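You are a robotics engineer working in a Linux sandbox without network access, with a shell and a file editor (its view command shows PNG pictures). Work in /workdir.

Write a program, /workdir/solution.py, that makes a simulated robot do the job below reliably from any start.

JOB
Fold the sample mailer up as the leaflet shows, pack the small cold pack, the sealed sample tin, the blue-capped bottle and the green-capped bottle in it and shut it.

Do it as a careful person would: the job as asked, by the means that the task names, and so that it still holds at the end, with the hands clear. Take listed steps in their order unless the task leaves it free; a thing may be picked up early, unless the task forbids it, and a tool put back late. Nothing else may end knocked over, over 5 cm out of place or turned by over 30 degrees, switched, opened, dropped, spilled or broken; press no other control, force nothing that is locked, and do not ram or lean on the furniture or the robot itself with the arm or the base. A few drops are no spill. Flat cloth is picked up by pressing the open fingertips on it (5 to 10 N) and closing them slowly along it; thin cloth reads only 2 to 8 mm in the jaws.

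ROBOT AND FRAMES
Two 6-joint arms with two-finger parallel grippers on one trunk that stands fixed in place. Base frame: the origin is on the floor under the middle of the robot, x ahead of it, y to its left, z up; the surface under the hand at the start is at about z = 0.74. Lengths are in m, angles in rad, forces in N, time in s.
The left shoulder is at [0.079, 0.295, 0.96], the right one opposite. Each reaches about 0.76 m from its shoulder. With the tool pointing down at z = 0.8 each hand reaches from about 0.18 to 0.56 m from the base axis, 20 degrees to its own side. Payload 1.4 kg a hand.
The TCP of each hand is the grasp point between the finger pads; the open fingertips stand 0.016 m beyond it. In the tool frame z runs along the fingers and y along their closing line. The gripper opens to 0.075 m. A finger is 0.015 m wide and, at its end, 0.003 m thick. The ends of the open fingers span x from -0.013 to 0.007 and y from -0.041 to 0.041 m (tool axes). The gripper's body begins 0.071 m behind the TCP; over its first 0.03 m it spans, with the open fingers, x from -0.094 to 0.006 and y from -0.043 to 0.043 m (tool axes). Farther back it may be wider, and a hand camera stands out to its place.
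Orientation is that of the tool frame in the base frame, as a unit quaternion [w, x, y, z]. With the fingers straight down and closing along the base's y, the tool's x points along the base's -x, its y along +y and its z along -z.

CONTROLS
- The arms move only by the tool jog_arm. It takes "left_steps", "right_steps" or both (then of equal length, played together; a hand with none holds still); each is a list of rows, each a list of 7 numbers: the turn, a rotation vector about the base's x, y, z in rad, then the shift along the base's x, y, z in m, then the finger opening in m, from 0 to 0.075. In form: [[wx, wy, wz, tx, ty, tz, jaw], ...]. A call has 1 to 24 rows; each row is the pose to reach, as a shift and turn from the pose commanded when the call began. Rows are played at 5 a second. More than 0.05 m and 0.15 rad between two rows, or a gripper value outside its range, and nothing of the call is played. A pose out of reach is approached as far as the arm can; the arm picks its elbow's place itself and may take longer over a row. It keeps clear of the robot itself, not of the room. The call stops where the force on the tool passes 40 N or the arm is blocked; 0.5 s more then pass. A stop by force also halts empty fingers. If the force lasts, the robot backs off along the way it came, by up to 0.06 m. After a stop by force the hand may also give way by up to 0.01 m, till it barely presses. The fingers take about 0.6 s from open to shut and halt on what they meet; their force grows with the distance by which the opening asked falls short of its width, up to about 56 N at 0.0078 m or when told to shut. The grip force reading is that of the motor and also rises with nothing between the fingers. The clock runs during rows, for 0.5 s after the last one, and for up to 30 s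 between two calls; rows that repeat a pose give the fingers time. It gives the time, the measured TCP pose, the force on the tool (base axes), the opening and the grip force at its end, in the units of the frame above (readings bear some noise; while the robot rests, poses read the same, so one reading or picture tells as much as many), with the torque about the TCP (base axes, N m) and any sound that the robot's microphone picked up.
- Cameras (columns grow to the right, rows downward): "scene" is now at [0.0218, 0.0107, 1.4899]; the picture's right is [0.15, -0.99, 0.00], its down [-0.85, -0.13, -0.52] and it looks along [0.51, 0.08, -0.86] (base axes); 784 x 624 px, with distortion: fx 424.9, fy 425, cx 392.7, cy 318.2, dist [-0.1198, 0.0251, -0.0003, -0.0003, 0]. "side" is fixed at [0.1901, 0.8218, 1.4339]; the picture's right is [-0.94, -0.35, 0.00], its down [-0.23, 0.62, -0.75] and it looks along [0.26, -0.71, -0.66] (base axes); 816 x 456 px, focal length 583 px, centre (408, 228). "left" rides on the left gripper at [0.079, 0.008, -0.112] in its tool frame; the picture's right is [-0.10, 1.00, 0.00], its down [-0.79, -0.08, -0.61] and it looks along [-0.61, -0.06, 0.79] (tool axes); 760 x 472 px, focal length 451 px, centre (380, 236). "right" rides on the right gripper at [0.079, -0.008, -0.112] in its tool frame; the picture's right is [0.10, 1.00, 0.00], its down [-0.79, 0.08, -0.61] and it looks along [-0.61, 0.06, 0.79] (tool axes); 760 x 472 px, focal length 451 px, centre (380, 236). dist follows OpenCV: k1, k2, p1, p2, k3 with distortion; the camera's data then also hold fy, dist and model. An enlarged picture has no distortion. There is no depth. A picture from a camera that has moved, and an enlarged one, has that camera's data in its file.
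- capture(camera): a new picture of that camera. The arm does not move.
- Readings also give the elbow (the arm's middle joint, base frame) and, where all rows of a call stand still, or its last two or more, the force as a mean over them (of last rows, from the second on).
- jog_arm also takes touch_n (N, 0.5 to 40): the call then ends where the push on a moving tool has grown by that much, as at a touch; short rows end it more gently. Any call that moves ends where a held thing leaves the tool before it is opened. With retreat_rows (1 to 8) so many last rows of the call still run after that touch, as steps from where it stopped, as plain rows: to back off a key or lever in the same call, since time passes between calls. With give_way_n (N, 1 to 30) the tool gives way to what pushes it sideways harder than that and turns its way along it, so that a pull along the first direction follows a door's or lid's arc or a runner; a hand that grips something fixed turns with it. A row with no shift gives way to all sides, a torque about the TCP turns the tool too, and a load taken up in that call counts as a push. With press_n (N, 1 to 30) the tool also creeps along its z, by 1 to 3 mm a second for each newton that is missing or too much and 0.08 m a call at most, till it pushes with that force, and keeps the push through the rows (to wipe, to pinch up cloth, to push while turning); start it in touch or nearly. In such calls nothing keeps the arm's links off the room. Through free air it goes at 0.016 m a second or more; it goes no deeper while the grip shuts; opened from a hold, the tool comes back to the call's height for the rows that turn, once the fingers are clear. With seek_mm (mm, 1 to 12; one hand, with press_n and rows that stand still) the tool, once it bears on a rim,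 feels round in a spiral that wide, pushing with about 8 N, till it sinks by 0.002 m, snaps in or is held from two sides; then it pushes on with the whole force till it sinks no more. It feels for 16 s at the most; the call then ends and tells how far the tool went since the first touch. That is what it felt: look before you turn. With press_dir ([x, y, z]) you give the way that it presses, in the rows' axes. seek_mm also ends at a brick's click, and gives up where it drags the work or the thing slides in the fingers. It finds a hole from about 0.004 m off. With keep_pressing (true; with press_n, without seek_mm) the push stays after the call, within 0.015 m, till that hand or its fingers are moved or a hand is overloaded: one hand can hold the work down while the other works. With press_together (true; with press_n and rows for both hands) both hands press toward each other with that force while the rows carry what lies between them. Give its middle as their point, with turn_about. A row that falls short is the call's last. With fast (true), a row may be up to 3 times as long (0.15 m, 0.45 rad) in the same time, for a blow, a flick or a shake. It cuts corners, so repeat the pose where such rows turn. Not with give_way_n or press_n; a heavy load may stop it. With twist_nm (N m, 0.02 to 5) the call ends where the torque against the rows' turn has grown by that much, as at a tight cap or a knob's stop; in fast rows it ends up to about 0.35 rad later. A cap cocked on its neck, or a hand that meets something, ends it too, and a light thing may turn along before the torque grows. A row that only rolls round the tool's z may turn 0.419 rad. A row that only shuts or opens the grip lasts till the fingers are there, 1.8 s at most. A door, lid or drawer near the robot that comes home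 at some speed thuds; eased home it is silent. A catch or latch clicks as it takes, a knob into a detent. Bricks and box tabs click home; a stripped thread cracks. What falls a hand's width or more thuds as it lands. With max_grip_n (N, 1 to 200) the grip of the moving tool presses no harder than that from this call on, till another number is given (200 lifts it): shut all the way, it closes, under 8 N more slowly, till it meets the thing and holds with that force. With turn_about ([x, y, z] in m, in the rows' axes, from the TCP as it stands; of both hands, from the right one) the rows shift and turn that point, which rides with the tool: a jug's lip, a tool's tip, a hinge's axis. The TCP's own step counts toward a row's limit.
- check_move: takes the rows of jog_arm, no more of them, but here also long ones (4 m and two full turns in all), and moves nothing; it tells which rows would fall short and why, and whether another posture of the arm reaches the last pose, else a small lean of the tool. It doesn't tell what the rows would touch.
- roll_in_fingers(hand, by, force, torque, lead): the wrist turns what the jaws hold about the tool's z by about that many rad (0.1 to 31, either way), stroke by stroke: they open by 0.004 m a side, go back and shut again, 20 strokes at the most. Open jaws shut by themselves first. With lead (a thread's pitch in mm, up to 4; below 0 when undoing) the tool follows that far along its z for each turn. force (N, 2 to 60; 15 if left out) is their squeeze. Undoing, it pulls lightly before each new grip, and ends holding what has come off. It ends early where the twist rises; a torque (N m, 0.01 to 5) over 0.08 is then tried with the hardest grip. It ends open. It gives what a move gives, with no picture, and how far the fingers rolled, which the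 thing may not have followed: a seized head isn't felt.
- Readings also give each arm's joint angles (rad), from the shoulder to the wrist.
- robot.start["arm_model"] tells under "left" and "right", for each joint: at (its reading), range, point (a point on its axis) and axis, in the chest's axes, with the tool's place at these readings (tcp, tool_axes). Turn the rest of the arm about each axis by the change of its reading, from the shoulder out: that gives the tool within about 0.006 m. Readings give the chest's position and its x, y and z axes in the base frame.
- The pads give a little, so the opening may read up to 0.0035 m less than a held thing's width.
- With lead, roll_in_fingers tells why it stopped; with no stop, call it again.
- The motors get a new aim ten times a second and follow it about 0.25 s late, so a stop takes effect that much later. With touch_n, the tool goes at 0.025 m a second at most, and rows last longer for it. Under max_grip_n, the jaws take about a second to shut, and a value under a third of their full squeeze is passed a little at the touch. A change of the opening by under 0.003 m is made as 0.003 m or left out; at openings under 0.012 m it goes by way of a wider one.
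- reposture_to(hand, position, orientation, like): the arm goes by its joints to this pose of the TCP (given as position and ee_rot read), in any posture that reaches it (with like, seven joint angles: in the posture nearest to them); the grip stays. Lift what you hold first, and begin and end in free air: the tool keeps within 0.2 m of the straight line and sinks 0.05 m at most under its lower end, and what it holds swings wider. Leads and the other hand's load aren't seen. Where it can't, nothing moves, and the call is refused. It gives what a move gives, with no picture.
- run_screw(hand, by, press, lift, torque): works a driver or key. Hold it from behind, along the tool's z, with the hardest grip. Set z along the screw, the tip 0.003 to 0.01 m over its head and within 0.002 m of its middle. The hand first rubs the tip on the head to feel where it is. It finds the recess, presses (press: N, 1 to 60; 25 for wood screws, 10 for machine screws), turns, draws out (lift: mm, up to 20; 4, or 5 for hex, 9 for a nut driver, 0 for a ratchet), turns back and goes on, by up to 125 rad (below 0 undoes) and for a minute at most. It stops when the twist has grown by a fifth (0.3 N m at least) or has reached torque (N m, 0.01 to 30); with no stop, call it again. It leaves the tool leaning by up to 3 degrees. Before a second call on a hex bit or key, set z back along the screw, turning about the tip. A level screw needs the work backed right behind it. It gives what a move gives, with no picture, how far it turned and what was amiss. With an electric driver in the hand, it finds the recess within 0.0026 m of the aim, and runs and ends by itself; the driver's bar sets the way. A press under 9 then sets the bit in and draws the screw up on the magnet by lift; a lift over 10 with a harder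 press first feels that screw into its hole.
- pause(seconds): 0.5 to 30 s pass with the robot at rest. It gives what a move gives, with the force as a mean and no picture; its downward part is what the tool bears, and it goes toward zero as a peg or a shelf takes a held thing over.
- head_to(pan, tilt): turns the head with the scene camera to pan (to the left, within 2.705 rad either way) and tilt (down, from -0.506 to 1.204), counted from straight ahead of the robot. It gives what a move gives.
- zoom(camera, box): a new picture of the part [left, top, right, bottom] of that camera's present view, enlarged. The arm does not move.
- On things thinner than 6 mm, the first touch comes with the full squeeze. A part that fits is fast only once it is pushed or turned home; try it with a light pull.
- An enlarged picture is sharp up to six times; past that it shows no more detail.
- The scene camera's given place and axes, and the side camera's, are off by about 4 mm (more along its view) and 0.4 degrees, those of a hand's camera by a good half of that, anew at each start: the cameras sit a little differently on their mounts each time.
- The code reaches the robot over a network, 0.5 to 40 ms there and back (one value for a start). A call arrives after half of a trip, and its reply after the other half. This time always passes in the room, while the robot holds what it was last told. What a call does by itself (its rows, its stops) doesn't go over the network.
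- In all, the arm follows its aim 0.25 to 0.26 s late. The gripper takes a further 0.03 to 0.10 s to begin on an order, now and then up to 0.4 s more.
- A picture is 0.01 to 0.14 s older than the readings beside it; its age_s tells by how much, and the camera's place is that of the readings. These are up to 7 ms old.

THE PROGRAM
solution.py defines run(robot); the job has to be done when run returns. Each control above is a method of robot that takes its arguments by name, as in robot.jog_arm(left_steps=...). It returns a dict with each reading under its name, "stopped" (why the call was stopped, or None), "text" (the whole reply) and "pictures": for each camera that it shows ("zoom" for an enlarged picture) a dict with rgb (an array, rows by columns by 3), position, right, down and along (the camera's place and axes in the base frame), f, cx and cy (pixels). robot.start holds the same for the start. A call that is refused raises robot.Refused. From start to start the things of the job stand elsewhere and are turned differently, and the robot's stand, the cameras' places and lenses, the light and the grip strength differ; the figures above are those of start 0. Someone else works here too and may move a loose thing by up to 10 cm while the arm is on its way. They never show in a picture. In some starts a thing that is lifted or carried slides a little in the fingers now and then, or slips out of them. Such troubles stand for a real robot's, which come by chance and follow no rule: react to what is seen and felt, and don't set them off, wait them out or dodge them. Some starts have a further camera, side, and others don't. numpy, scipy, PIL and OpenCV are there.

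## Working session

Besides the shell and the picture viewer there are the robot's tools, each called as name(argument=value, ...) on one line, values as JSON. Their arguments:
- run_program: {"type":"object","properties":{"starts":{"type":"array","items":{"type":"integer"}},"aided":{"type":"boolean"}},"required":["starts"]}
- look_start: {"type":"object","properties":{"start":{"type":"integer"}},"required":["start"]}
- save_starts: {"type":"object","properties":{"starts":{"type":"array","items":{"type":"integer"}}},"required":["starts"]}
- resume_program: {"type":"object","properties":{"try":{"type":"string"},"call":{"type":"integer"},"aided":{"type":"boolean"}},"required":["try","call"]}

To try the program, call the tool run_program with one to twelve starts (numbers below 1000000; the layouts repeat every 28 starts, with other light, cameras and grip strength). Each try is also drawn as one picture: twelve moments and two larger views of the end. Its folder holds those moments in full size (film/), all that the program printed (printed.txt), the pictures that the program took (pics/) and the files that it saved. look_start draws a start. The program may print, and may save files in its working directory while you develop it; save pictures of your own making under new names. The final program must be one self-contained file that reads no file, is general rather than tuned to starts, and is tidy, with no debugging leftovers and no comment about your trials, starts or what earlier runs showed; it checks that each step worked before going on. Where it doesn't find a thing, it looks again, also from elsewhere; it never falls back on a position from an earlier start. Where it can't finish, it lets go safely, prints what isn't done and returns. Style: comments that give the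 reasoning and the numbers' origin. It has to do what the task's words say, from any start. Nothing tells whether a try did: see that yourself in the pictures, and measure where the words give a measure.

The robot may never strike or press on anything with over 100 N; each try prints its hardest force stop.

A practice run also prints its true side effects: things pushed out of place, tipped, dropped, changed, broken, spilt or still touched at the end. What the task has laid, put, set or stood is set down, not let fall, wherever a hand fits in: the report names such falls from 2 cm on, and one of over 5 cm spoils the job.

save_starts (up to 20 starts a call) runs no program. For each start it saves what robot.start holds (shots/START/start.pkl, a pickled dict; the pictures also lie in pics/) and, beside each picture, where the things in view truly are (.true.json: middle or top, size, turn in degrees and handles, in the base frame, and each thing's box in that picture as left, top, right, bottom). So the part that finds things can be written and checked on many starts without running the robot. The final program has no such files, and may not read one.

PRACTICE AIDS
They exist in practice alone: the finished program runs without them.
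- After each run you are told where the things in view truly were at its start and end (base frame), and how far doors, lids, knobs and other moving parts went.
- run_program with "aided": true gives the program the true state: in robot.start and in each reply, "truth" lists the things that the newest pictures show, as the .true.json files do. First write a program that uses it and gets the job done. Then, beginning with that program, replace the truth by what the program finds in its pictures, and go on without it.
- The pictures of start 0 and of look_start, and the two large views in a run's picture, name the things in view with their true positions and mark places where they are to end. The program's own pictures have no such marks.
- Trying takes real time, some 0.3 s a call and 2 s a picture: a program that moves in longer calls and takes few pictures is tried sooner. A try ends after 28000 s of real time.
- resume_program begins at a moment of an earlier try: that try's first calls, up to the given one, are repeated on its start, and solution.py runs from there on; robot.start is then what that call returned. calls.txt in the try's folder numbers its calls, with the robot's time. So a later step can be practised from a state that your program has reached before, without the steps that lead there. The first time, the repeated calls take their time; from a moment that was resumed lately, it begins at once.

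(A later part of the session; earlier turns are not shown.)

```bash
cd /workdir; ls dev runs | head -120
```

```text
dev:
blank.py
build.sh
core.py
dbg.py
dry.py
e_cal.py
e_head.py
e_job.py
geo.py
job.py
lib0.py
model.py
mont.py
off.py
pics.py
pnp.py
x.py

runs:
002_start0
003_start0
004_start0
005_start0
005_start7
006_start0
007_start0
008_start0
009_start0
010_start0
011_start0
012_start0
013_start0
014_start0
015_start0
016_start0
017_start0
018_start0
019_start0
020_start0
021_start0
022_start0
023_start0
024_start0
025_start0
026_start0
027_start0
028_start0
029_start0
030_start0
031_start0
032_start0
033_start0
034_start0
035_start0
036_start0
037_start0
038_start0
039_start0
040_start0
041_start0
042_start0
043_start0
044_start0
045_start0
046_start0
047_start0
048_start0
049_start0
```

```bash
cd /workdir; cat dev/core.py; cat dev/model.py
```

```text
import cv2
import numpy as np
from scipy.spatial.transform import Rotation

TABLE = 0.74
BOARD = 0.003
SIDE = {'left': 1, 'right': -1}
UP = np.array([0.0, 0.0, 1.0])
DOWN = np.diag([-1.0, 1.0, -1.0])
TIP = np.array([0.0, 0.0, 0.016])


def rot(w):
    return cv2.Rodrigues(np.asarray(w, float))[0]


def rotvec(R):
    return Rotation.from_matrix(R).as_rotvec()


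def rx(deg):
    return rot([np.radians(deg), 0, 0])


def ry(deg):
    return rot([0, np.radians(deg), 0])


def rz(deg):
    return rot([0, 0, np.radians(deg)])


def from_quat(q):
    return Rotation.from_quat([q[1], q[2], q[3], q[0]]).as_matrix()


def to_quat(R):
    x, y, z, w = Rotation.from_matrix(R).as_quat()
    return [float(w), float(x), float(y), float(z)]


def unit(v):
    v = np.asarray(v, float)
    return v / np.linalg.norm(v, axis=-1, keepdims=True)


def skew(v):
    return np.array([[0, -v[2], v[1]], [v[2], 0, -v[0]], [-v[1], v[0], 0]])


def orthonormal(M):
    u, _, v = np.linalg.svd(M)
    return u @ v


class Failed(Exception):
    """A step that can't be done."""


# ---------------------------------------------------------------- cameras

class View:
    """A picture with its camera; c is the camera's place, R its axes (right, down, along)."""

    def __init__(self, pic):
        self.rgb = pic['rgb']
        self.c = np.array(pic['position'], float)
        self.R = orthonormal(np.array([pic['right'], pic['down'], pic['along']], float).T)
        self.f = np.array([pic['f'], pic.get('fy', pic['f'])])
        self.centre = np.array([pic['cx'], pic['cy']])
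        self.dist = np.array(pic['dist'] if pic.get('dist') is not None else [0.0] * 5)

    def project(self, P, c=None, R=None):
        d = (np.asarray(P) - (self.c if c is None else c)) @ (self.R if R is None else R)
        u = d[..., :2] / np.maximum(d[..., 2:], 1e-3)
        if self.dist.any():
            # The tangential terms are worth under 0.2 px and are left out.
            r = np.minimum((u * u).sum(-1, keepdims=True), 2.5)
            u = u * (1 + r * (self.dist[0] + r * (self.dist[1] + r * self.dist[4])))
        return u * self.f + self.centre

    def on_plane(self, uv, z):
        d = u = (np.asarray(uv, float) - self.centre) / self.f
        for _ in range(8):
            r = (u * u).sum(-1, keepdims=True)
            u = d / (1 + r * (self.dist[0] + r * (self.dist[1] + r * self.dist[4])))
        ray = np.concatenate([u, np.ones_like(u[..., :1])], -1) @ self.R.T
        return self.c + ray * (z - self.c[2]) / ray[..., 2:]

    def sample(self, image, uv, border=0):
        uv = (uv - 0.5).astype(np.float32)
        return cv2.remap(image, uv[..., 0], uv[..., 1], cv2.INTER_LINEAR, borderValue=border)


# ---------------------------------------------------------------- arms

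JOINTS = [0, 1, 3, 4, 5, 6]
DEAD_BAND = np.array([0.0045, 0.016, 0.010, 0.008, 0.008, 0.007])
STIFFNESS = np.array([80.0, 80.0, 80.0, 10.0, 10.0, 10.0])


class Arm:
    def __init__(self, name, start):
        m = start['arm_model'][name]
        chest = np.array(start['chest position'])
        self.name, self.side = name, SIDE[name]
        self.q0 = np.array(m['at'])[JOINTS]
        self.limits = np.array(m['range'])[JOINTS]
        self.points = np.array(m['point'])[JOINTS] + chest
        self.axes = unit(np.array(m['axis'])[JOINTS])
        self.p0 = np.array(m['tcp']) + chest
        self.R0 = orthonormal(np.array(m['tool_axes']).T)
        # joint offsets, base shift and turn, camera shift and turn, sag of joints 2-4
        self.prior = np.array([0.03] * 6 + [0.015] * 3 + [0.008] * 3 + [0.003] * 3 + [0.005] * 3 + [0.006] * 3)
        self.cal = np.zeros(21)
        self.sights = []
        self.lag = np.zeros(6)
        self.bias = np.zeros(6)
        self.jaw = 0.075
        self.read(start)
        self.cmd = self.p_read, self.R_read
        self.q_aim = self.q.copy()
        self.aim = self.pose()

    def read(self, reply):
        self.q = np.array(reply[self.name + '_joint angles'])[JOINTS]
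        self.p_read = np.array(reply[self.name + '_position'])
        self.R_read = from_quat(reply[self.name + '_ee_rot'])
        self.width = reply[self.name + '_gripper_width']
        self.force = np.array(reply[self.name + '_wrist_force'])

    def chain(self, q):
        """The TCP's pose by the maker's model, and each joint's axis and point."""
        R, t = np.eye(3), np.zeros(3)
        axes, points = np.empty((6, 3)), np.empty((6, 3))
        for i in range(6):
            axes[i], points[i] = R @ self.axes[i], R @ self.points[i] + t
            R = R @ rot(self.axes[i] * (q[i] - self.q0[i]))
            t = points[i] - R @ self.points[i]
        return R @ self.p0 + t, R @ self.R0, axes, points

    def tip(self, q, cal=None):
        """The true pose of the shut fingertips at the readings q, and its Jacobian."""
        cal = self.cal if cal is None else cal
        p, R, axes, points = self.chain(q + cal[:6])
        hand = p + R @ [-0.04, 0, -0.11]
        p = p + R @ TIP
        J = np.r_[np.cross(axes, p - points).T, axes.T]
        reach = np.cross(axes[1], [0, 0, -1.0])
        sag = J[:, 1:4] @ (cal[18:] * -10 * ((hand - points[1:4]) @ reach))
        B = rot(cal[9:12])
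        p = self.points[0] + cal[6:9] + B @ (p + sag[:3] - self.points[0])
        return p, B @ rot(sag[3:]) @ R, J

    def pose(self):
        return self.tip(self.q)[:2]

    def solve(self, p, R, q=None):
        """Joint readings that put the fingertips at p, R, and by how much they miss it."""
        q = (self.q_aim if q is None else q).copy()
        low, high = self.limits[:, 0] + 0.06, self.limits[:, 1] - 0.06
        for _ in range(40):
            x, Q, J = self.tip(q)
            e = np.r_[p - x, 0.1 * cv2.Rodrigues(R @ Q.T)[0].ravel()]
            if np.linalg.norm(e) < 1e-4:
                break
            J[3:] *= 0.1
            g = J.T @ e
            J[:, ((q <= low) & (g < 0)) | ((q >= high) & (g > 0))] = 0
            d = np.linalg.solve(J.T @ J + 2e-5 * np.eye(6), J.T @ e)
            if np.abs(d).max() < 1e-4:
                break
            q = np.clip(q + d * min(1, 0.4 / np.abs(d).max()), low, high)
        return q, np.linalg.norm(e)

    def camera(self, mount, q, cal=None):
        cal = self.cal if cal is None else cal
        p, R, _ = self.tip(q, cal)
        return p + R @ (mount[0] + cal[12:15]), R @ rot(cal[15:18]) @ mount[1]

    def mount(self, view):
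        """The hand camera's stated pose in the frame of the fingertips."""
        return self.R_read.T @ (view.c - self.p_read) - TIP, self.R_read.T @ view.R

    def calibrate(self):
        def errors(cal):
            out = []
            for q, mount, c, R, root in self.sights:
                c1, R1 = self.camera(mount, q, cal)
                out.append(root @ np.r_[c1 - c, cv2.Rodrigues(R1 @ R.T)[0].ravel()])
            return np.array(out)
        for k in range(4):
            e = errors(self.cal)
            w = 1 / np.sqrt(1 + (e * e).sum(1) / 12) if k else np.ones(len(e))
            J = np.stack([(errors(self.cal + d) - e) / 1e-5 for d in 1e-5 * np.eye(21)], -1)
            J = (J * w[:, None, None]).reshape(-1, 21)
            self.cal -= np.linalg.solve(J.T @ J + np.diag(self.prior ** -2.0),
                                        J.T @ (e * w[:, None]).ravel() + self.cal / self.prior ** 2)
        self.q_aim = self.q.copy()
        self.aim = self.pose()
        return np.linalg.norm(errors(self.cal), axis=1)

    def command(self, p, R, force=None):
        """The pose to command so that the fingertips go to p, R and push with force."""
        q, miss = self.solve(p, R)
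        self.miss = max(getattr(self, 'miss', 0), miss)
        self.lag = np.clip(self.lag + 4 * (q - self.q_aim), -DEAD_BAND, DEAD_BAND)
        self.q_aim, self.aim = q, (p, R)
        q = q + self.lag + self.bias
        if force is not None:
            q = q + self.tip(self.q_aim)[2].T @ force / STIFFNESS
        return self.chain(np.clip(q, self.limits[:, 0] + 0.02, self.limits[:, 1] - 0.02))[:2]


class Rig:
    def __init__(self, robot):
        self.robot = robot
        self.reply = robot.start
        self.left, self.right = self.arms = [Arm(n, robot.start) for n in SIDE]
        self.sounds = []
        for a in self.arms:
            a.push = np.zeros(6)

    def take(self, reply):
        self.reply = reply
        for a in self.arms:
            a.read(reply)
        for line in reply['text'].split('\n'):
            if line and not line.startswith(('left_', 'right_', 'time', 'chest', 'head', 'left joints', 'right joints', 'stops so far')):
                print('  reply:', line)
        return reply

    def pause(self, seconds=0.5):
        self.take(self.robot.pause(seconds=seconds))

    def reposture(self, arm, p, R):
        q, _ = arm.solve(p, R)
        x, Q = arm.chain(q)[:2]
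        self.take(self.robot.reposture_to(hand=arm.name, position=x.tolist(), orientation=to_quat(Q)))
        arm.cmd, arm.q_aim, arm.aim = (x, Q), q, (p, R)
        arm.lag = np.clip(q - arm.q, -DEAD_BAND, DEAD_BAND)

    def move(self, paths, speed=0.15, hold=0, **options):
        """paths: {arm: [(p, R, jaw, push), ...]}; the arms reach their n-th points together."""
        rows = {a: [] for a in paths}
        for k in range(max(len(p) for p in paths.values())):
            legs, n = {}, 1
            for a, path in paths.items():
                p, R, jaw, push = (*path[min(k, len(path) - 1)], None, None, None)[:4]
                p0, R0 = a.aim
                p = p0 if p is None else np.asarray(p, float)
                w = np.zeros(3) if R is None else rotvec(R @ R0.T)
                push = np.r_[[] if push is None else push, np.zeros(6)][:6]
                jaw = a.jaw if jaw is None else jaw
                legs[a] = p0, p - p0, R0, w, a.jaw if min(jaw, a.jaw) >= 0.012 else jaw, jaw, a.push, push
                n = max(n, np.linalg.norm(p - p0) / (0.2 * speed), np.linalg.norm(w) / 0.11,
                        np.linalg.norm(push - a.push) / 3, abs(jaw - a.jaw) / 0.0125)
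            n = int(np.ceil(n - 1e-6))
            for a, (p0, d, R0, w, j0, j1, f0, f1) in legs.items():
                for t in np.arange(1, n + 1) / n:
                    rows[a].append((*a.command(p0 + t * d, rot(t * w) @ R0, f0 + t * (f1 - f0)), j0 + t * (j1 - j0)))
                a.jaw, a.push = j1, f1
        for a in rows:
            rows[a] += rows[a][-1:] * hold
            if a.miss > 0.008:
                print('  miss', a.name, round(a.miss, 3), a.q_aim.round(2))
            a.miss = 0
        return self.play(rows, **options)

    def play(self, rows, **options):
        fine = {a: [] for a in rows}
        last = {a: a.cmd for a in rows}
        for k in range(len(next(iter(rows.values())))):
            d = {a: (rows[a][k][0] - last[a][0], rotvec(rows[a][k][1] @ last[a][1].T)) for a in rows}
            n = int(max(max(np.linalg.norm(t) / 0.049, np.linalg.norm(w) / 0.147) for t, w in d.values())) + 1
            for a, (t, w) in d.items():
                fine[a] += [(last[a][0] + t * i / n, rot(w * i / n) @ last[a][1], rows[a][k][2]) for i in range(1, n + 1)]
                last[a] = rows[a][k][:2]
        for k in range(0, len(next(iter(fine.values()))), 24):
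            steps = {}
            for a, part in fine.items():
                part = part[k:k + 24]
                steps[a.name + '_steps'] = [[*rotvec(R @ a.cmd[1].T).tolist(), *(p - a.cmd[0]).tolist(),
                                             float(np.clip(jaw, 0, 0.075))] for p, R, jaw in part]
                a.cmd = part[-1][:2]
            reply = self.take(self.robot.jog_arm(**steps, **options))
            if reply['stopped'] or 'out of reach' in reply['text']:
                print('  stopped:', [(a.q.round(2), a.force) for a in rows])
                for a in rows:
                    a.cmd, a.q_aim, a.aim, a.push = (a.p_read, a.R_read), a.q.copy(), a.pose(), np.zeros(6)
                raise Failed('the arm was stopped')

    def go(self, arm, p=None, R=None, jaw=None, push=None, **options):
        return self.move({arm: [(p, R, jaw, push)]}, **options)

    def settle(self, *arms, within=0.0015, tries=3):
        """Creep up on the aim: each joint that is off gets the full lead over its friction."""
        for _ in range(tries):
            off = [a for a in arms if np.linalg.norm(a.pose()[0] - a.aim[0]) > within]
            if not off:
                return
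            for a in off:
                e = a.q_aim - a.q
                want = np.where(np.abs(e) > 0.0015, np.sign(e) * DEAD_BAND, a.lag)
                same = want * a.lag > 0.5 * DEAD_BAND ** 2
                a.bias = np.clip(a.bias + np.where(same, 0.8, 0.4) * e, -0.06, 0.06)
                a.lag = want
            self.move({a: [(None, None, None, a.push)] for a in off}, hold=1)

# ---------------------------------------------------------------- the mailer
def mirrored(half):
    return half + [(x, -y) for x, y in half[::-1] if y]


# name: parent, a point of the crease, the direction away from it, outline (flat blank, mm)
PANELS = {
    'base': (None, None, None, mirrored([(-54, 103.3), (54, 103.3)])),
    'front wall': ('base', (-54, 0), (-1, 0), mirrored(
        [(-108.3, 0), (-109.8, 5.6), (-113.8, 9.6), (-119.3, 11.2), (-119.3, 100.2), (-54, 100.2)])),
    'back wall': ('base', (54, 0), (1, 0), mirrored([(54, 100.2), (118.6, 100.2)])),
    'lid': ('back wall', (118.6, 0), (1, 0), mirrored([(118.6, 91.6), (223, 91.6)])),
    'flap': ('lid', (223, 0), (1, 0), mirrored(
        [(223, 87.7), (262, 87.7), (270, 86.2), (277.6, 81.4), (282.4, 74.2), (284, 65.8)]))}
for name, s in SIDE.items():
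    for part, parent, y, outline in (
            ('front ear', 'front wall', 100.2, [(-57.5, 100.2), (-117.1, 100.2), (-116, 124.8), (-101.6, 150), (-60.5, 150)]),
            ('back ear', 'back wall', 100.2, [(57.5, 100.2), (117.1, 100.2), (116, 124.8), (101.6, 150), (60.5, 150)]),
            ('outer wall', 'base', 103.3, [(-55.6, 103.3), (-55.6, 168.2), (55.6, 168.2), (55.6, 103.3)]),
            ('wall top', name + ' outer wall', 168.2, [(-52, 168.2), (-52, 175.1), (52, 175.1), (52, 168.2)]),
            ('inner wall', name + ' wall top', 175.1, [(-51.6, 175.1), (-47.8, 238), (47.8, 238), (51.6, 175.1)]),
            ('wing', 'lid', 91.6, [(121.3, 91.6), (124.3, 103), (128.3, 112), (134.2, 120.8), (142.2, 129.8), (153, 139),
                                 (166.6, 148.3), (198.3, 148.3), (218.8, 91.6)])):
        PANELS[name + ' ' + part] = parent, (0, s * y), (0, s), [(x, s * y) for x, y in outline]


def panel_frames(angles):
    """For each panel (R, t): a point p of the flat blank lies at R p + t (mm, the mailer's frame)."""
    frames = {'base': (np.eye(3), np.zeros(3))}
    for name, (parent, point, away, _) in PANELS.items():
        if parent:
            R, t = frames[parent]
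            pivot = np.array([*point, 1.5])
            Q = R @ rot(np.radians(angles.get(name, 0)) * np.array([away[1], -away[0], 0.0]))
            frames[name] = Q, R @ pivot + t - Q @ pivot
    return frames
```

```bash
cd /workdir; cat dev/job.py
```

```text
def wrench(force, arm_of_force):
    return np.r_[force, np.cross(arm_of_force, force)]


def lean(arm, out=0, back=0, yaw=0):
    """Fingers down; the hand leans out to its own side and back toward the robot (degrees)."""
    return ry(-back) @ rx(-arm.side * out) @ rz(-arm.side * yaw) @ DOWN


def facing(away, out, back=0):
    """Fingers that close along the level direction away, the hand leaning that way and toward the robot."""
    s = np.sign(away[1])
    return rz(np.degrees(np.arctan2(-s * away[0], s * away[1]))) @ ry(-back) @ rx(-s * out) @ DOWN


class Mailer:
    def __init__(self):
        self.origin, self.yaw = np.array([0.4, 0, TABLE]), 0.0
        self.angles = dict.fromkeys(list(PANELS)[1:], 0.0)

    @property
    def R(self):
        return rz(self.yaw)

    def at(self, *point):
        return self.origin + self.R @ point / 1000

    def local(self, p):
        return self.R.T @ (p - self.origin) * 1000


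# Panels that are small enough for a fingertip on them to drag the blank (mm).
DRAG_POINTS = np.array([(x, s * y, 2) for x, y in ((0, 135), (87, 122), (-87, 122), (175, 115), (175, 45), (250, 55), (-87, 55), (87, 55))
                        for s in (1, -1)])


class Job:
    def __init__(self, robot):
        self.rig = Rig(robot)
        self.box = Mailer()

    def drag_tracks(self, origin, yaw):
        """The two fingertips' tracks for as much of the way as one drag can go."""
        box = self.box
        start, end = box.origin + DRAG_POINTS @ box.R.T / 1000, origin + DRAG_POINTS @ rz(yaw).T / 1000
        best = -1, None
        for share in (1, 0.8, 0.6, 0.45, 0.3, 0.2):
            steps = np.linspace(0, share, 7)
            for k, lead in enumerate(DRAG_POINTS):
                track = np.array([start[k] + t * (end[k] - start[k]) + (DRAG_POINTS - lead) @ rz(box.yaw + t * (yaw - box.yaw)).T / 1000
                                  for t in steps])
                x, y = track[..., 0], track[..., 1]
                middle = (track[:, k] + np.array([rz(box.yaw + t * (yaw - box.yaw)) @ ([55, 0, 0] - lead) for t in steps]) / 1000)[:, 0]
                if middle.min() < min(middle[0], self.edge + 0.04) - 0.001:
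                    continue
                usable = (x.min(0) > max(self.edge + 0.015, 0.26)) & (x.max(0) < 0.57)
                away = np.maximum(np.diff(x, axis=0), 0).sum(0)
                apart = (y[:, :, None] - y[:, None] - 0.2 * np.abs(x[:, :, None] - x[:, None])).min(0)
                fit = usable & usable[:, None] & (apart > 0.13) & (y.min(0) > -0.1)[:, None] & (y.max(0) < 0.1)
                score = np.where(fit, 1 + 0.3 * share + np.minimum(apart, 0.22) - 2 * np.maximum(away, away[:, None]), -1)
                pair = np.unravel_index(score.argmax(), score.shape)
                if score[pair] > best[0]:
                    best = score[pair], [track[:, i] for i in pair], share, DRAG_POINTS[list(pair)].tolist(), away[list(pair)], apart[pair]
        if best[1] is None:
            raise Failed('no hold on the blank')
        print('drag', best[2:])
        self.planned = best[1][0][-1] - rz(box.yaw + best[2] * (yaw - box.yaw)) @ best[3][0] / 1000, box.yaw + best[2] * (yaw - box.yaw)
        return dict(zip(self.rig.arms, best[1]))

    def drag(self, origin, yaw):
        rig = self.rig
        tracks = self.drag_tracks(origin, yaw)
        rig.move({a: [(T[0] + [0, 0, 0.06], lean(a, 20, np.interp(T[:, 0].max(), [0.42, 0.57], [0, 15]), 60), 0), (T[0] + [0, 0, 0.008],)]
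                  for a, T in tracks.items()})
        rig.settle(*rig.arms, within=0.003)
        down = np.array([0, 0, -6.0])
        rig.move({a: [(T[0],), (None, None, None, down)] for a, T in tracks.items()}, speed=0.012, hold=1)
        paths = {}
        for a, T in tracks.items():
            pull = 5 * unit(np.gradient(T, axis=0) + 1e-9) * min(1, np.linalg.norm(T[-1] - T[0]) / 0.01)
            pull[:, 0] = np.minimum(pull[:, 0], 1.5)
            paths[a] = [(p, None, None, down + f) for p, f in zip(T, pull)]
        rig.move(paths, speed=0.06, hold=1)
        print('  dragged', [(a.force, (a.pose()[0] - a.aim[0]) * 1000) for a in rig.arms])
        rig.move({a: [(a.pose()[0], None, None, down / 2), (a.pose()[0] + [0, 0, 0.002],), (a.pose()[0] + [0, 0, 0.06],)] for a in rig.arms})

    def span_fold(self, arm, edge, away, back=12, grip=12, N=18):
        """edge: a point of the panel's free edge; away: the direction from its crease to that edge."""
        rig, box = self.rig, self.box
        away = box.R @ [*away, 0]
        axis = np.cross(away, UP)
        Q0 = rot(axis * np.radians(-2.4)) @ facing(away, 0, back)
        s = -np.sign(Q0[:, 1] @ away)
        inner = lambda Q, w: Q @ [0.007, s * w / 2, 0]
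        pivot = box.at(*edge, 2) - 0.0705 * away
        p = pivot - inner(Q0, 0.075)
        for _ in range(4):
            rig.move({arm: [(p + 0.06 * UP, Q0, 0.075), (p + 0.007 * UP,)]})
            rig.settle(arm)
            rig.move({arm: [(p,), (None, None, None, wrench(-10 * UP, Q0 @ [0.007, 0, 0]))]}, speed=0.012, hold=1)
            rig.go(arm, pivot - inner(Q0, 0.0705), push=wrench(-N * UP, inner(Q0, 0.03)))
            arm.jaw = 0
            rig.go(arm, push=arm.push, hold=5, max_grip_n=grip)
            w = np.clip(arm.width, 0.066, 0.072)
            print('  span', arm.width, end='')
            path = []
            for turn in np.arange(5, 41, 5):
                Q = rot(axis * np.radians(turn)) @ Q0
                path.append((pivot - inner(Q, w), Q, 0, wrench(-N * UP, inner(Q, w)) + np.r_[0, 0, 0, axis * 0.2 * min(turn / 25, 1)]))
            rig.move({arm: path}, hold=1)
            held = arm.width > 0.052
            print('  top', arm.width)
            arm.jaw = 0.075
            rig.go(arm, push=arm.push, hold=1, max_grip_n=200)
            rig.move({arm: [(arm.aim[0] + 0.002 * UP,), (arm.aim[0] + 0.03 * UP + 0.005 * away,), (p + 0.06 * UP, Q0)]})
            if held:
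                return
        raise Failed('a flat panel could not be lifted')

    def on_wall(self, side, y, angle, r, out, force=0):
        """A point of a path: the shut fingertips on the outer face of the front (side -1) or back wall."""
        box, a = self.box, np.radians(angle)
        along, normal = np.array([side * np.cos(a), 0, np.sin(a)]), np.array([-side * np.sin(a), 0, np.cos(a)])
        clear = 1.5 + 3 * abs(np.sin(np.radians(angle + out)))
        return box.at(*([54 * side, y, 1.5] + r * along - clear * normal)), facing(side * box.R[:, 0], out), 0, force * box.R @ normal

    def wall_arc(self, side, y, first, last, rest):
        """The path that takes a wall from one angle to another; rest: where it would stay by itself."""
        path = []
        for angle in np.linspace(first, last, 2 + int(abs(last - first) / 12)):
            r = np.interp(angle, [60, 140], [56, 52])
            out = np.interp(angle, *(([25, 60, 140], [55, 55, 52]) if side < 0 else ([45, 90, 140], [70, 50, 25])))
            path.append(self.on_wall(side, y, angle, r, out, np.clip(angle - rest, 0, 13 + 0.35 * angle) * 5 / r))
        return path

    def press_at(self, arm, point, Q, N, first=None, come=np.zeros(3)):
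        rig = self.rig
        p = self.box.at(*point) + (0.003 * abs(Q[2, 1]) + 0.007 * abs(Q[2, 0])) * UP
        rig.move({arm: [(p + come + 0.1 * UP, Q if first is None else first, 0), (p + come + 0.012 * UP,), (p + 0.008 * UP, Q)]})
        rig.settle(arm, within=0.003)
        rig.move({arm: [(p - 0.001 * UP,), (None, None, None, -N * UP)]}, speed=0.012, hold=1)
        print('  hold', self.box.local(arm.pose()[0]), arm.force)

    def let_up(self, arm, *shifts, Q=None):
        p = arm.pose()[0]
        self.rig.move({arm: [(p,), (p + 0.008 * UP, Q)] + [(p + d,) for d in shifts]})

    def crease(self, side, y, angle, seconds):
        rig, box = self.rig, self.box
        pusher = rig.arms[side < 0]
        Q, need = pusher.aim[1], (13 + 0.35 * angle) * 5 / 52
        extra = 0
        for k in range(6):
            x, _, z = box.local(pusher.pose()[0])
            r = np.hypot(side * x - 54, z - 1.5)
            now = np.degrees(np.arctan2(z - 1.5, side * x - 54) + 2 / r)
            print('  wall', round(now), round(r), round(extra, 1), pusher.force)
            if k and now > angle - 2:
                break
            extra = min(extra + (0.35 * np.radians(angle - now) * r if k else 0), 12)
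            p, _, _, push = self.on_wall(side, y, angle, np.clip(r, 48, 55), 25, need + extra)
            rig.move({pusher: [(p, Q, 0, push)]}, speed=0.04, hold=1)
        self.peek(box.at(0, 0, 40), half=200)
        rig.pause(seconds)
        rest = 0.667 * (angle - 12)
        rig.move({pusher: self.wall_arc(side, y, angle - 8, rest - 20, rest + 10)}, speed=0.08)

    def slip_under(self, arm, edge, away):
        rig = self.rig
        rig.move({arm: [(edge + 0.01 * away + 0.05 * UP, facing(away, 55), 0), (edge + 0.01 * away + 0.014 * UP,)]})
        rig.settle(arm, within=0.003)
        rig.go(arm, edge + 0.008 * away + 0.0075 * UP, speed=0.015)
        rig.settle(arm)
        rig.go(arm, edge - 0.008 * away + 0.009 * UP, speed=0.02)
        print('  under', self.box.local(arm.pose()[0]), arm.force)

    def raise_back(self, y=-30):
        rig, box = self.rig, self.box
        L, R = rig.arms
        X = box.R[:, 0]
        rig.move({L: [(box.at(295, y, 80), facing(X, 58), 0)]})
        self.press_at(R, (-28, y, 3), facing(-X, 58), 20)
        rig.go(L, box.at(295, y, 15))
        rig.settle(L)
        swing = [self.on_wall(1, y, a, np.interp(a, [14, 108], [200, 208]), np.interp(a, [44, 108], [60, 45]), 1) for a in np.linspace(14, 116, 10)]
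        back = [self.on_wall(1, y, a, 205, out) for a, out in ((85, 52), (70, 58), (55, 64), (40, 68))]
        rig.move({L: [(box.at(260, y, 12),)] + swing + swing[-1:] * 5 + back + [(box.at(190, y, 60), facing(X, 70))]}, speed=0.09)
        self.peek(box.at(0, 0, 40), half=200, update=True)
        rig.move({L: [(box.at(130, y, 36),)] + self.wall_arc(1, y, 40, 136, 42)}, speed=0.06)
        self.crease(1, y, 156, 25)
        self.let_up(R, 0.1 * UP - 0.05 * X)
        self.peek(box.at(0, 0, 40), half=200, update=True)

    def raise_front(self, y=-10):
        rig, box = self.rig, self.box
        L, R = rig.arms
        X = box.R[:, 0]
        rig.move({L: [(box.at(160, y, 120), facing(X, 40)), (box.at(140, y, 255), facing(X, 20, 20)), (box.at(5, y, 250), facing(X, 8, 20)), (box.at(0, y, 150), facing(X, 0, 15))],
                  R: [(box.at(-132, y, 60), facing(-X, 55), 0)]})
        self.press_at(L, (15, y, 3), facing(X, 2, 10), 15, come=-0.01 * X)
        self.peek(box.at(0, 0, 40), half=200)
        self.slip_under(R, box.at(-118, y, 0), -X)
        rig.move({R: self.wall_arc(-1, y, 25, 138, 18)}, speed=0.06)
        self.crease(-1, y, 153, 25)
        self.let_up(L, 0.1 * UP - 0.01 * X)
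        self.peek(box.at(0, 0, 40), half=200, update=True)

    def on_front(self, angle, y, r=42):
        """The pose of a hand that holds the front wall from its top edge."""
        box, a = self.box, np.radians(angle)
        return box.at(-54 - r * np.cos(a), y, 1.5 + r * np.sin(a)), box.R @ rx(-25) @ rz(-90) @ DOWN

    def carry(self, arm, origin, yaw, y=-20):
        rig, box = self.rig, self.box
        angle = box.angles['front wall']
        p, Q = self.on_front(angle, y)
        rig.move({arm: [(p - 0.05 * Q[:, 2], Q, 0.04), (p,)]})
        rig.settle(arm, within=0.003)
        arm.jaw = 0
        rig.go(arm, hold=4, max_grip_n=25)
        print('  pinch', arm.width)
        path = []
        for box.origin, box.yaw in zip(np.linspace(box.origin, origin, 12), np.linspace(box.yaw, yaw, 12)):
            p, Q = self.on_front(angle, y)
            path.append((p + 0.006 * UP, Q))
        rig.move({arm: path + [(p + 0.002 * UP,)]}, speed=0.08)
        rig.settle(arm, within=0.003)
        rig.move({arm: [(None, None, 0.03), (None,), (None,), (p - 0.05 * Q[:, 2],)]})

    def on_ear(self, arm, end, angle, Q, force=True):
        """A point of a path: the shut fingertips on the outer face of a front (end -1) or back ear."""
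        box, s, a = self.box, arm.side, np.radians(angle)
        r, z = np.interp(angle, [90, 150], [39, 35]), np.interp(angle, [100, 135], [24, 16])
        wall = np.radians(box.angles['front wall' if end < 0 else 'back wall'])
        along, normal = np.array([-end * np.sin(a), s * np.cos(a), 0]), np.array([-end * np.cos(a), -s * np.sin(a), 0])
        clear = 1.5 + 6 * abs(Q[:, 0] @ normal) + 3 * abs(Q[:, 1] @ normal)
        p = np.array([end * (54 + z / np.tan(wall)), s * 100.2, z]) + r * along - clear * normal
        return box.at(*p), box.R @ Q, 0, force * np.clip(angle, 0, 13 + 0.35 * angle) * 1.5 / r * box.R @ normal

    def fold_ear(self, arm, end, angle=134):
        rig, box = self.rig, self.box
        aside = box.R @ [0, 0.05 * arm.side, 0]
        if end > 0:
            Q = lean(arm, 54, 10)
            p = self.on_ear(arm, end, box.angles[arm.name + ' back ear'] - 22, Q)[0]
            rig.move({arm: [(p + aside + 0.05 * UP, box.R @ Q, 0), (p + 0.6 * aside,), (p,)]})
            rig.move({arm: [self.on_ear(arm, end, a, Q) for a in np.linspace(box.angles[arm.name + ' back ear'], 80, 8)]}, speed=0.05, hold=3)
            rig.go(arm, arm.aim[0] + 1.6 * aside + 0.02 * UP)
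            first, turn = 15, lambda a: lean(arm, 36, 27, 88)
            rig.go(arm, R=box.R @ turn(0))
        else:
            first, turn = box.angles[arm.name + ' front ear'] - 22, lambda a: lean(arm, 38, np.interp(a, [40, 140], [20, -8]), np.interp(a, [90, 160], [90, 60]))
        p, Q = self.on_ear(arm, end, first, turn(first))[:2]
        rig.move({arm: [(p + aside + 0.04 * UP, Q, 0), (p + 0.4 * aside,), (p,)]})
        for low, high in ((first + 15, 80), (95, angle)):
            rig.move({arm: [self.on_ear(arm, end, a, turn(a)) for a in np.linspace(low, high, 6)]}, speed=0.05, hold=1)
            print('  ear', box.local(arm.pose()[0]), box.local(arm.aim[0]), arm.force)
            if high == 80:
                rig.settle(arm, within=0.008)
                print('  ear', box.local(arm.pose()[0]), box.local(arm.aim[0]), arm.force)
        self.peek(box.at(0, 100 * arm.side, 30), half=150)
        rig.pause(15)
        arm.bias[:] = 0
        rig.move({arm: [self.on_ear(arm, end, a, turn(a), False) for a in (115, 90, 65)]}, speed=0.08)
        rig.go(arm, arm.aim[0] + 1.2 * aside + 0.04 * UP)

    def straighten(self, arm):
        rig, box, s = self.rig, self.box, arm.side
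        X = box.R[:, 0]
        rig.move({arm: [(box.at(-95, 150 * s, 70), box.R @ lean(arm, 35, 20, 90)), (box.at(-90, 60 * s, 42),)]})
        rig.move({arm: [(box.at(-55, 60 * s, 42), None, None, 2 * X)]}, speed=0.05, hold=2)
        rig.move({arm: [(box.at(-90, 60 * s, 42),), (box.at(-90, 190 * s, 70),), (box.at(0, 190 * s, 60), box.R @ lean(arm, 63, 12)),
                        (box.at(82, 170 * s, 40),), (box.at(82, 86 * s, 28),)]})
        rig.move({arm: [(box.at(56, 86 * s, 30), None, None, -5 * X)]}, speed=0.04, hold=2)
        print('  nudge', box.local(arm.pose()[0]), arm.force)
        self.peek(box.at(0, 50 * s, 30), half=170)
        rig.move({arm: [(box.at(75, 86 * s, 28),), (box.at(75, 190 * s, 60),)]}, speed=0.1)
        self.peek(box.at(0, 50 * s, 30), half=170, update=True)

    def beside(self, arm, y, z, out, jaw=0, push=(0, 0), back=22, x=-8):
        """A point of a path at the arm's own side wall; y, z: where the outer fingertip is."""
        box, s = self.box, arm.side
        Q = box.R @ rx(-s * out) @ ry(-back) @ DOWN
        return box.at(x, s * y, z) - s * jaw / 2 * Q[:, 1], Q, jaw, box.R @ [0, s * push[0], push[1]]

    def swing_side(self, arm):
        rig, box = self.rig, self.box
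        self.slip_under(arm, box.at(-8, 236 * arm.side, 0), arm.side * box.R[:, 1])
        path = []
        for angle in np.linspace(15, 118, 10):
            a, r = np.radians(angle), np.interp(angle, [15, 70, 118], [122, 113, 100])
            path.append(self.beside(arm, 103.3 + r * np.cos(a), 1.5 + r * np.sin(a), 55, push=(-np.sin(a), np.cos(a)), back=min(22, angle / 2)))
        rig.move({arm: path}, speed=0.08, hold=2)
        self.peek(box.at(0, 100 * arm.side, 50), half=150)
        rig.pause(5)
        rig.move({arm: [self.beside(arm, 110, 105, 60), self.beside(arm, 185, 95, 70), self.beside(arm, 190, 25, 78, 0.075)]}, speed=0.1)
        self.peek(box.at(0, 100 * arm.side, 50), half=150)

    def roll_side(self, arm):
        rig, box = self.rig, self.box
        for part in ([(127, 30, 76, 0.075, (-1, 0)), (107, 38, 72, 0.075, (-2.5, 0))],
                     [(107, 38, 52, 0.058, (-3, -1)), (107, 38, 35, 0.046, (-3, -2.5))],
                     [(107, 37, 22, 0.039, (-2.5, -3))], [(107, 36, 10, 0.033, (-2, -3))],
                     [(106, 32, 0, 0.014, (-2, -3))]):
            rig.move({arm: [self.beside(arm, *k) for k in part]}, speed=0.04, hold=1, max_grip_n=200)
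            print('  roll', box.local(arm.pose()[0]), box.local(arm.aim[0]), arm.width, arm.force)
            self.peek(box.at(0, 100 * arm.side, 50), half=130)
        arm.jaw = 0
        rig.go(arm, push=arm.push, hold=5)
        print('  squeezed', arm.width)
        self.peek(box.at(0, 100 * arm.side, 50), half=130)
        rig.move({arm: [(None, None, 0.03), (None,), (None,), (arm.aim[0] - 0.08 * arm.aim[1][:, 2],)]})
        self.peek(box.at(0, 100 * arm.side, 50), half=130, update=True)
```

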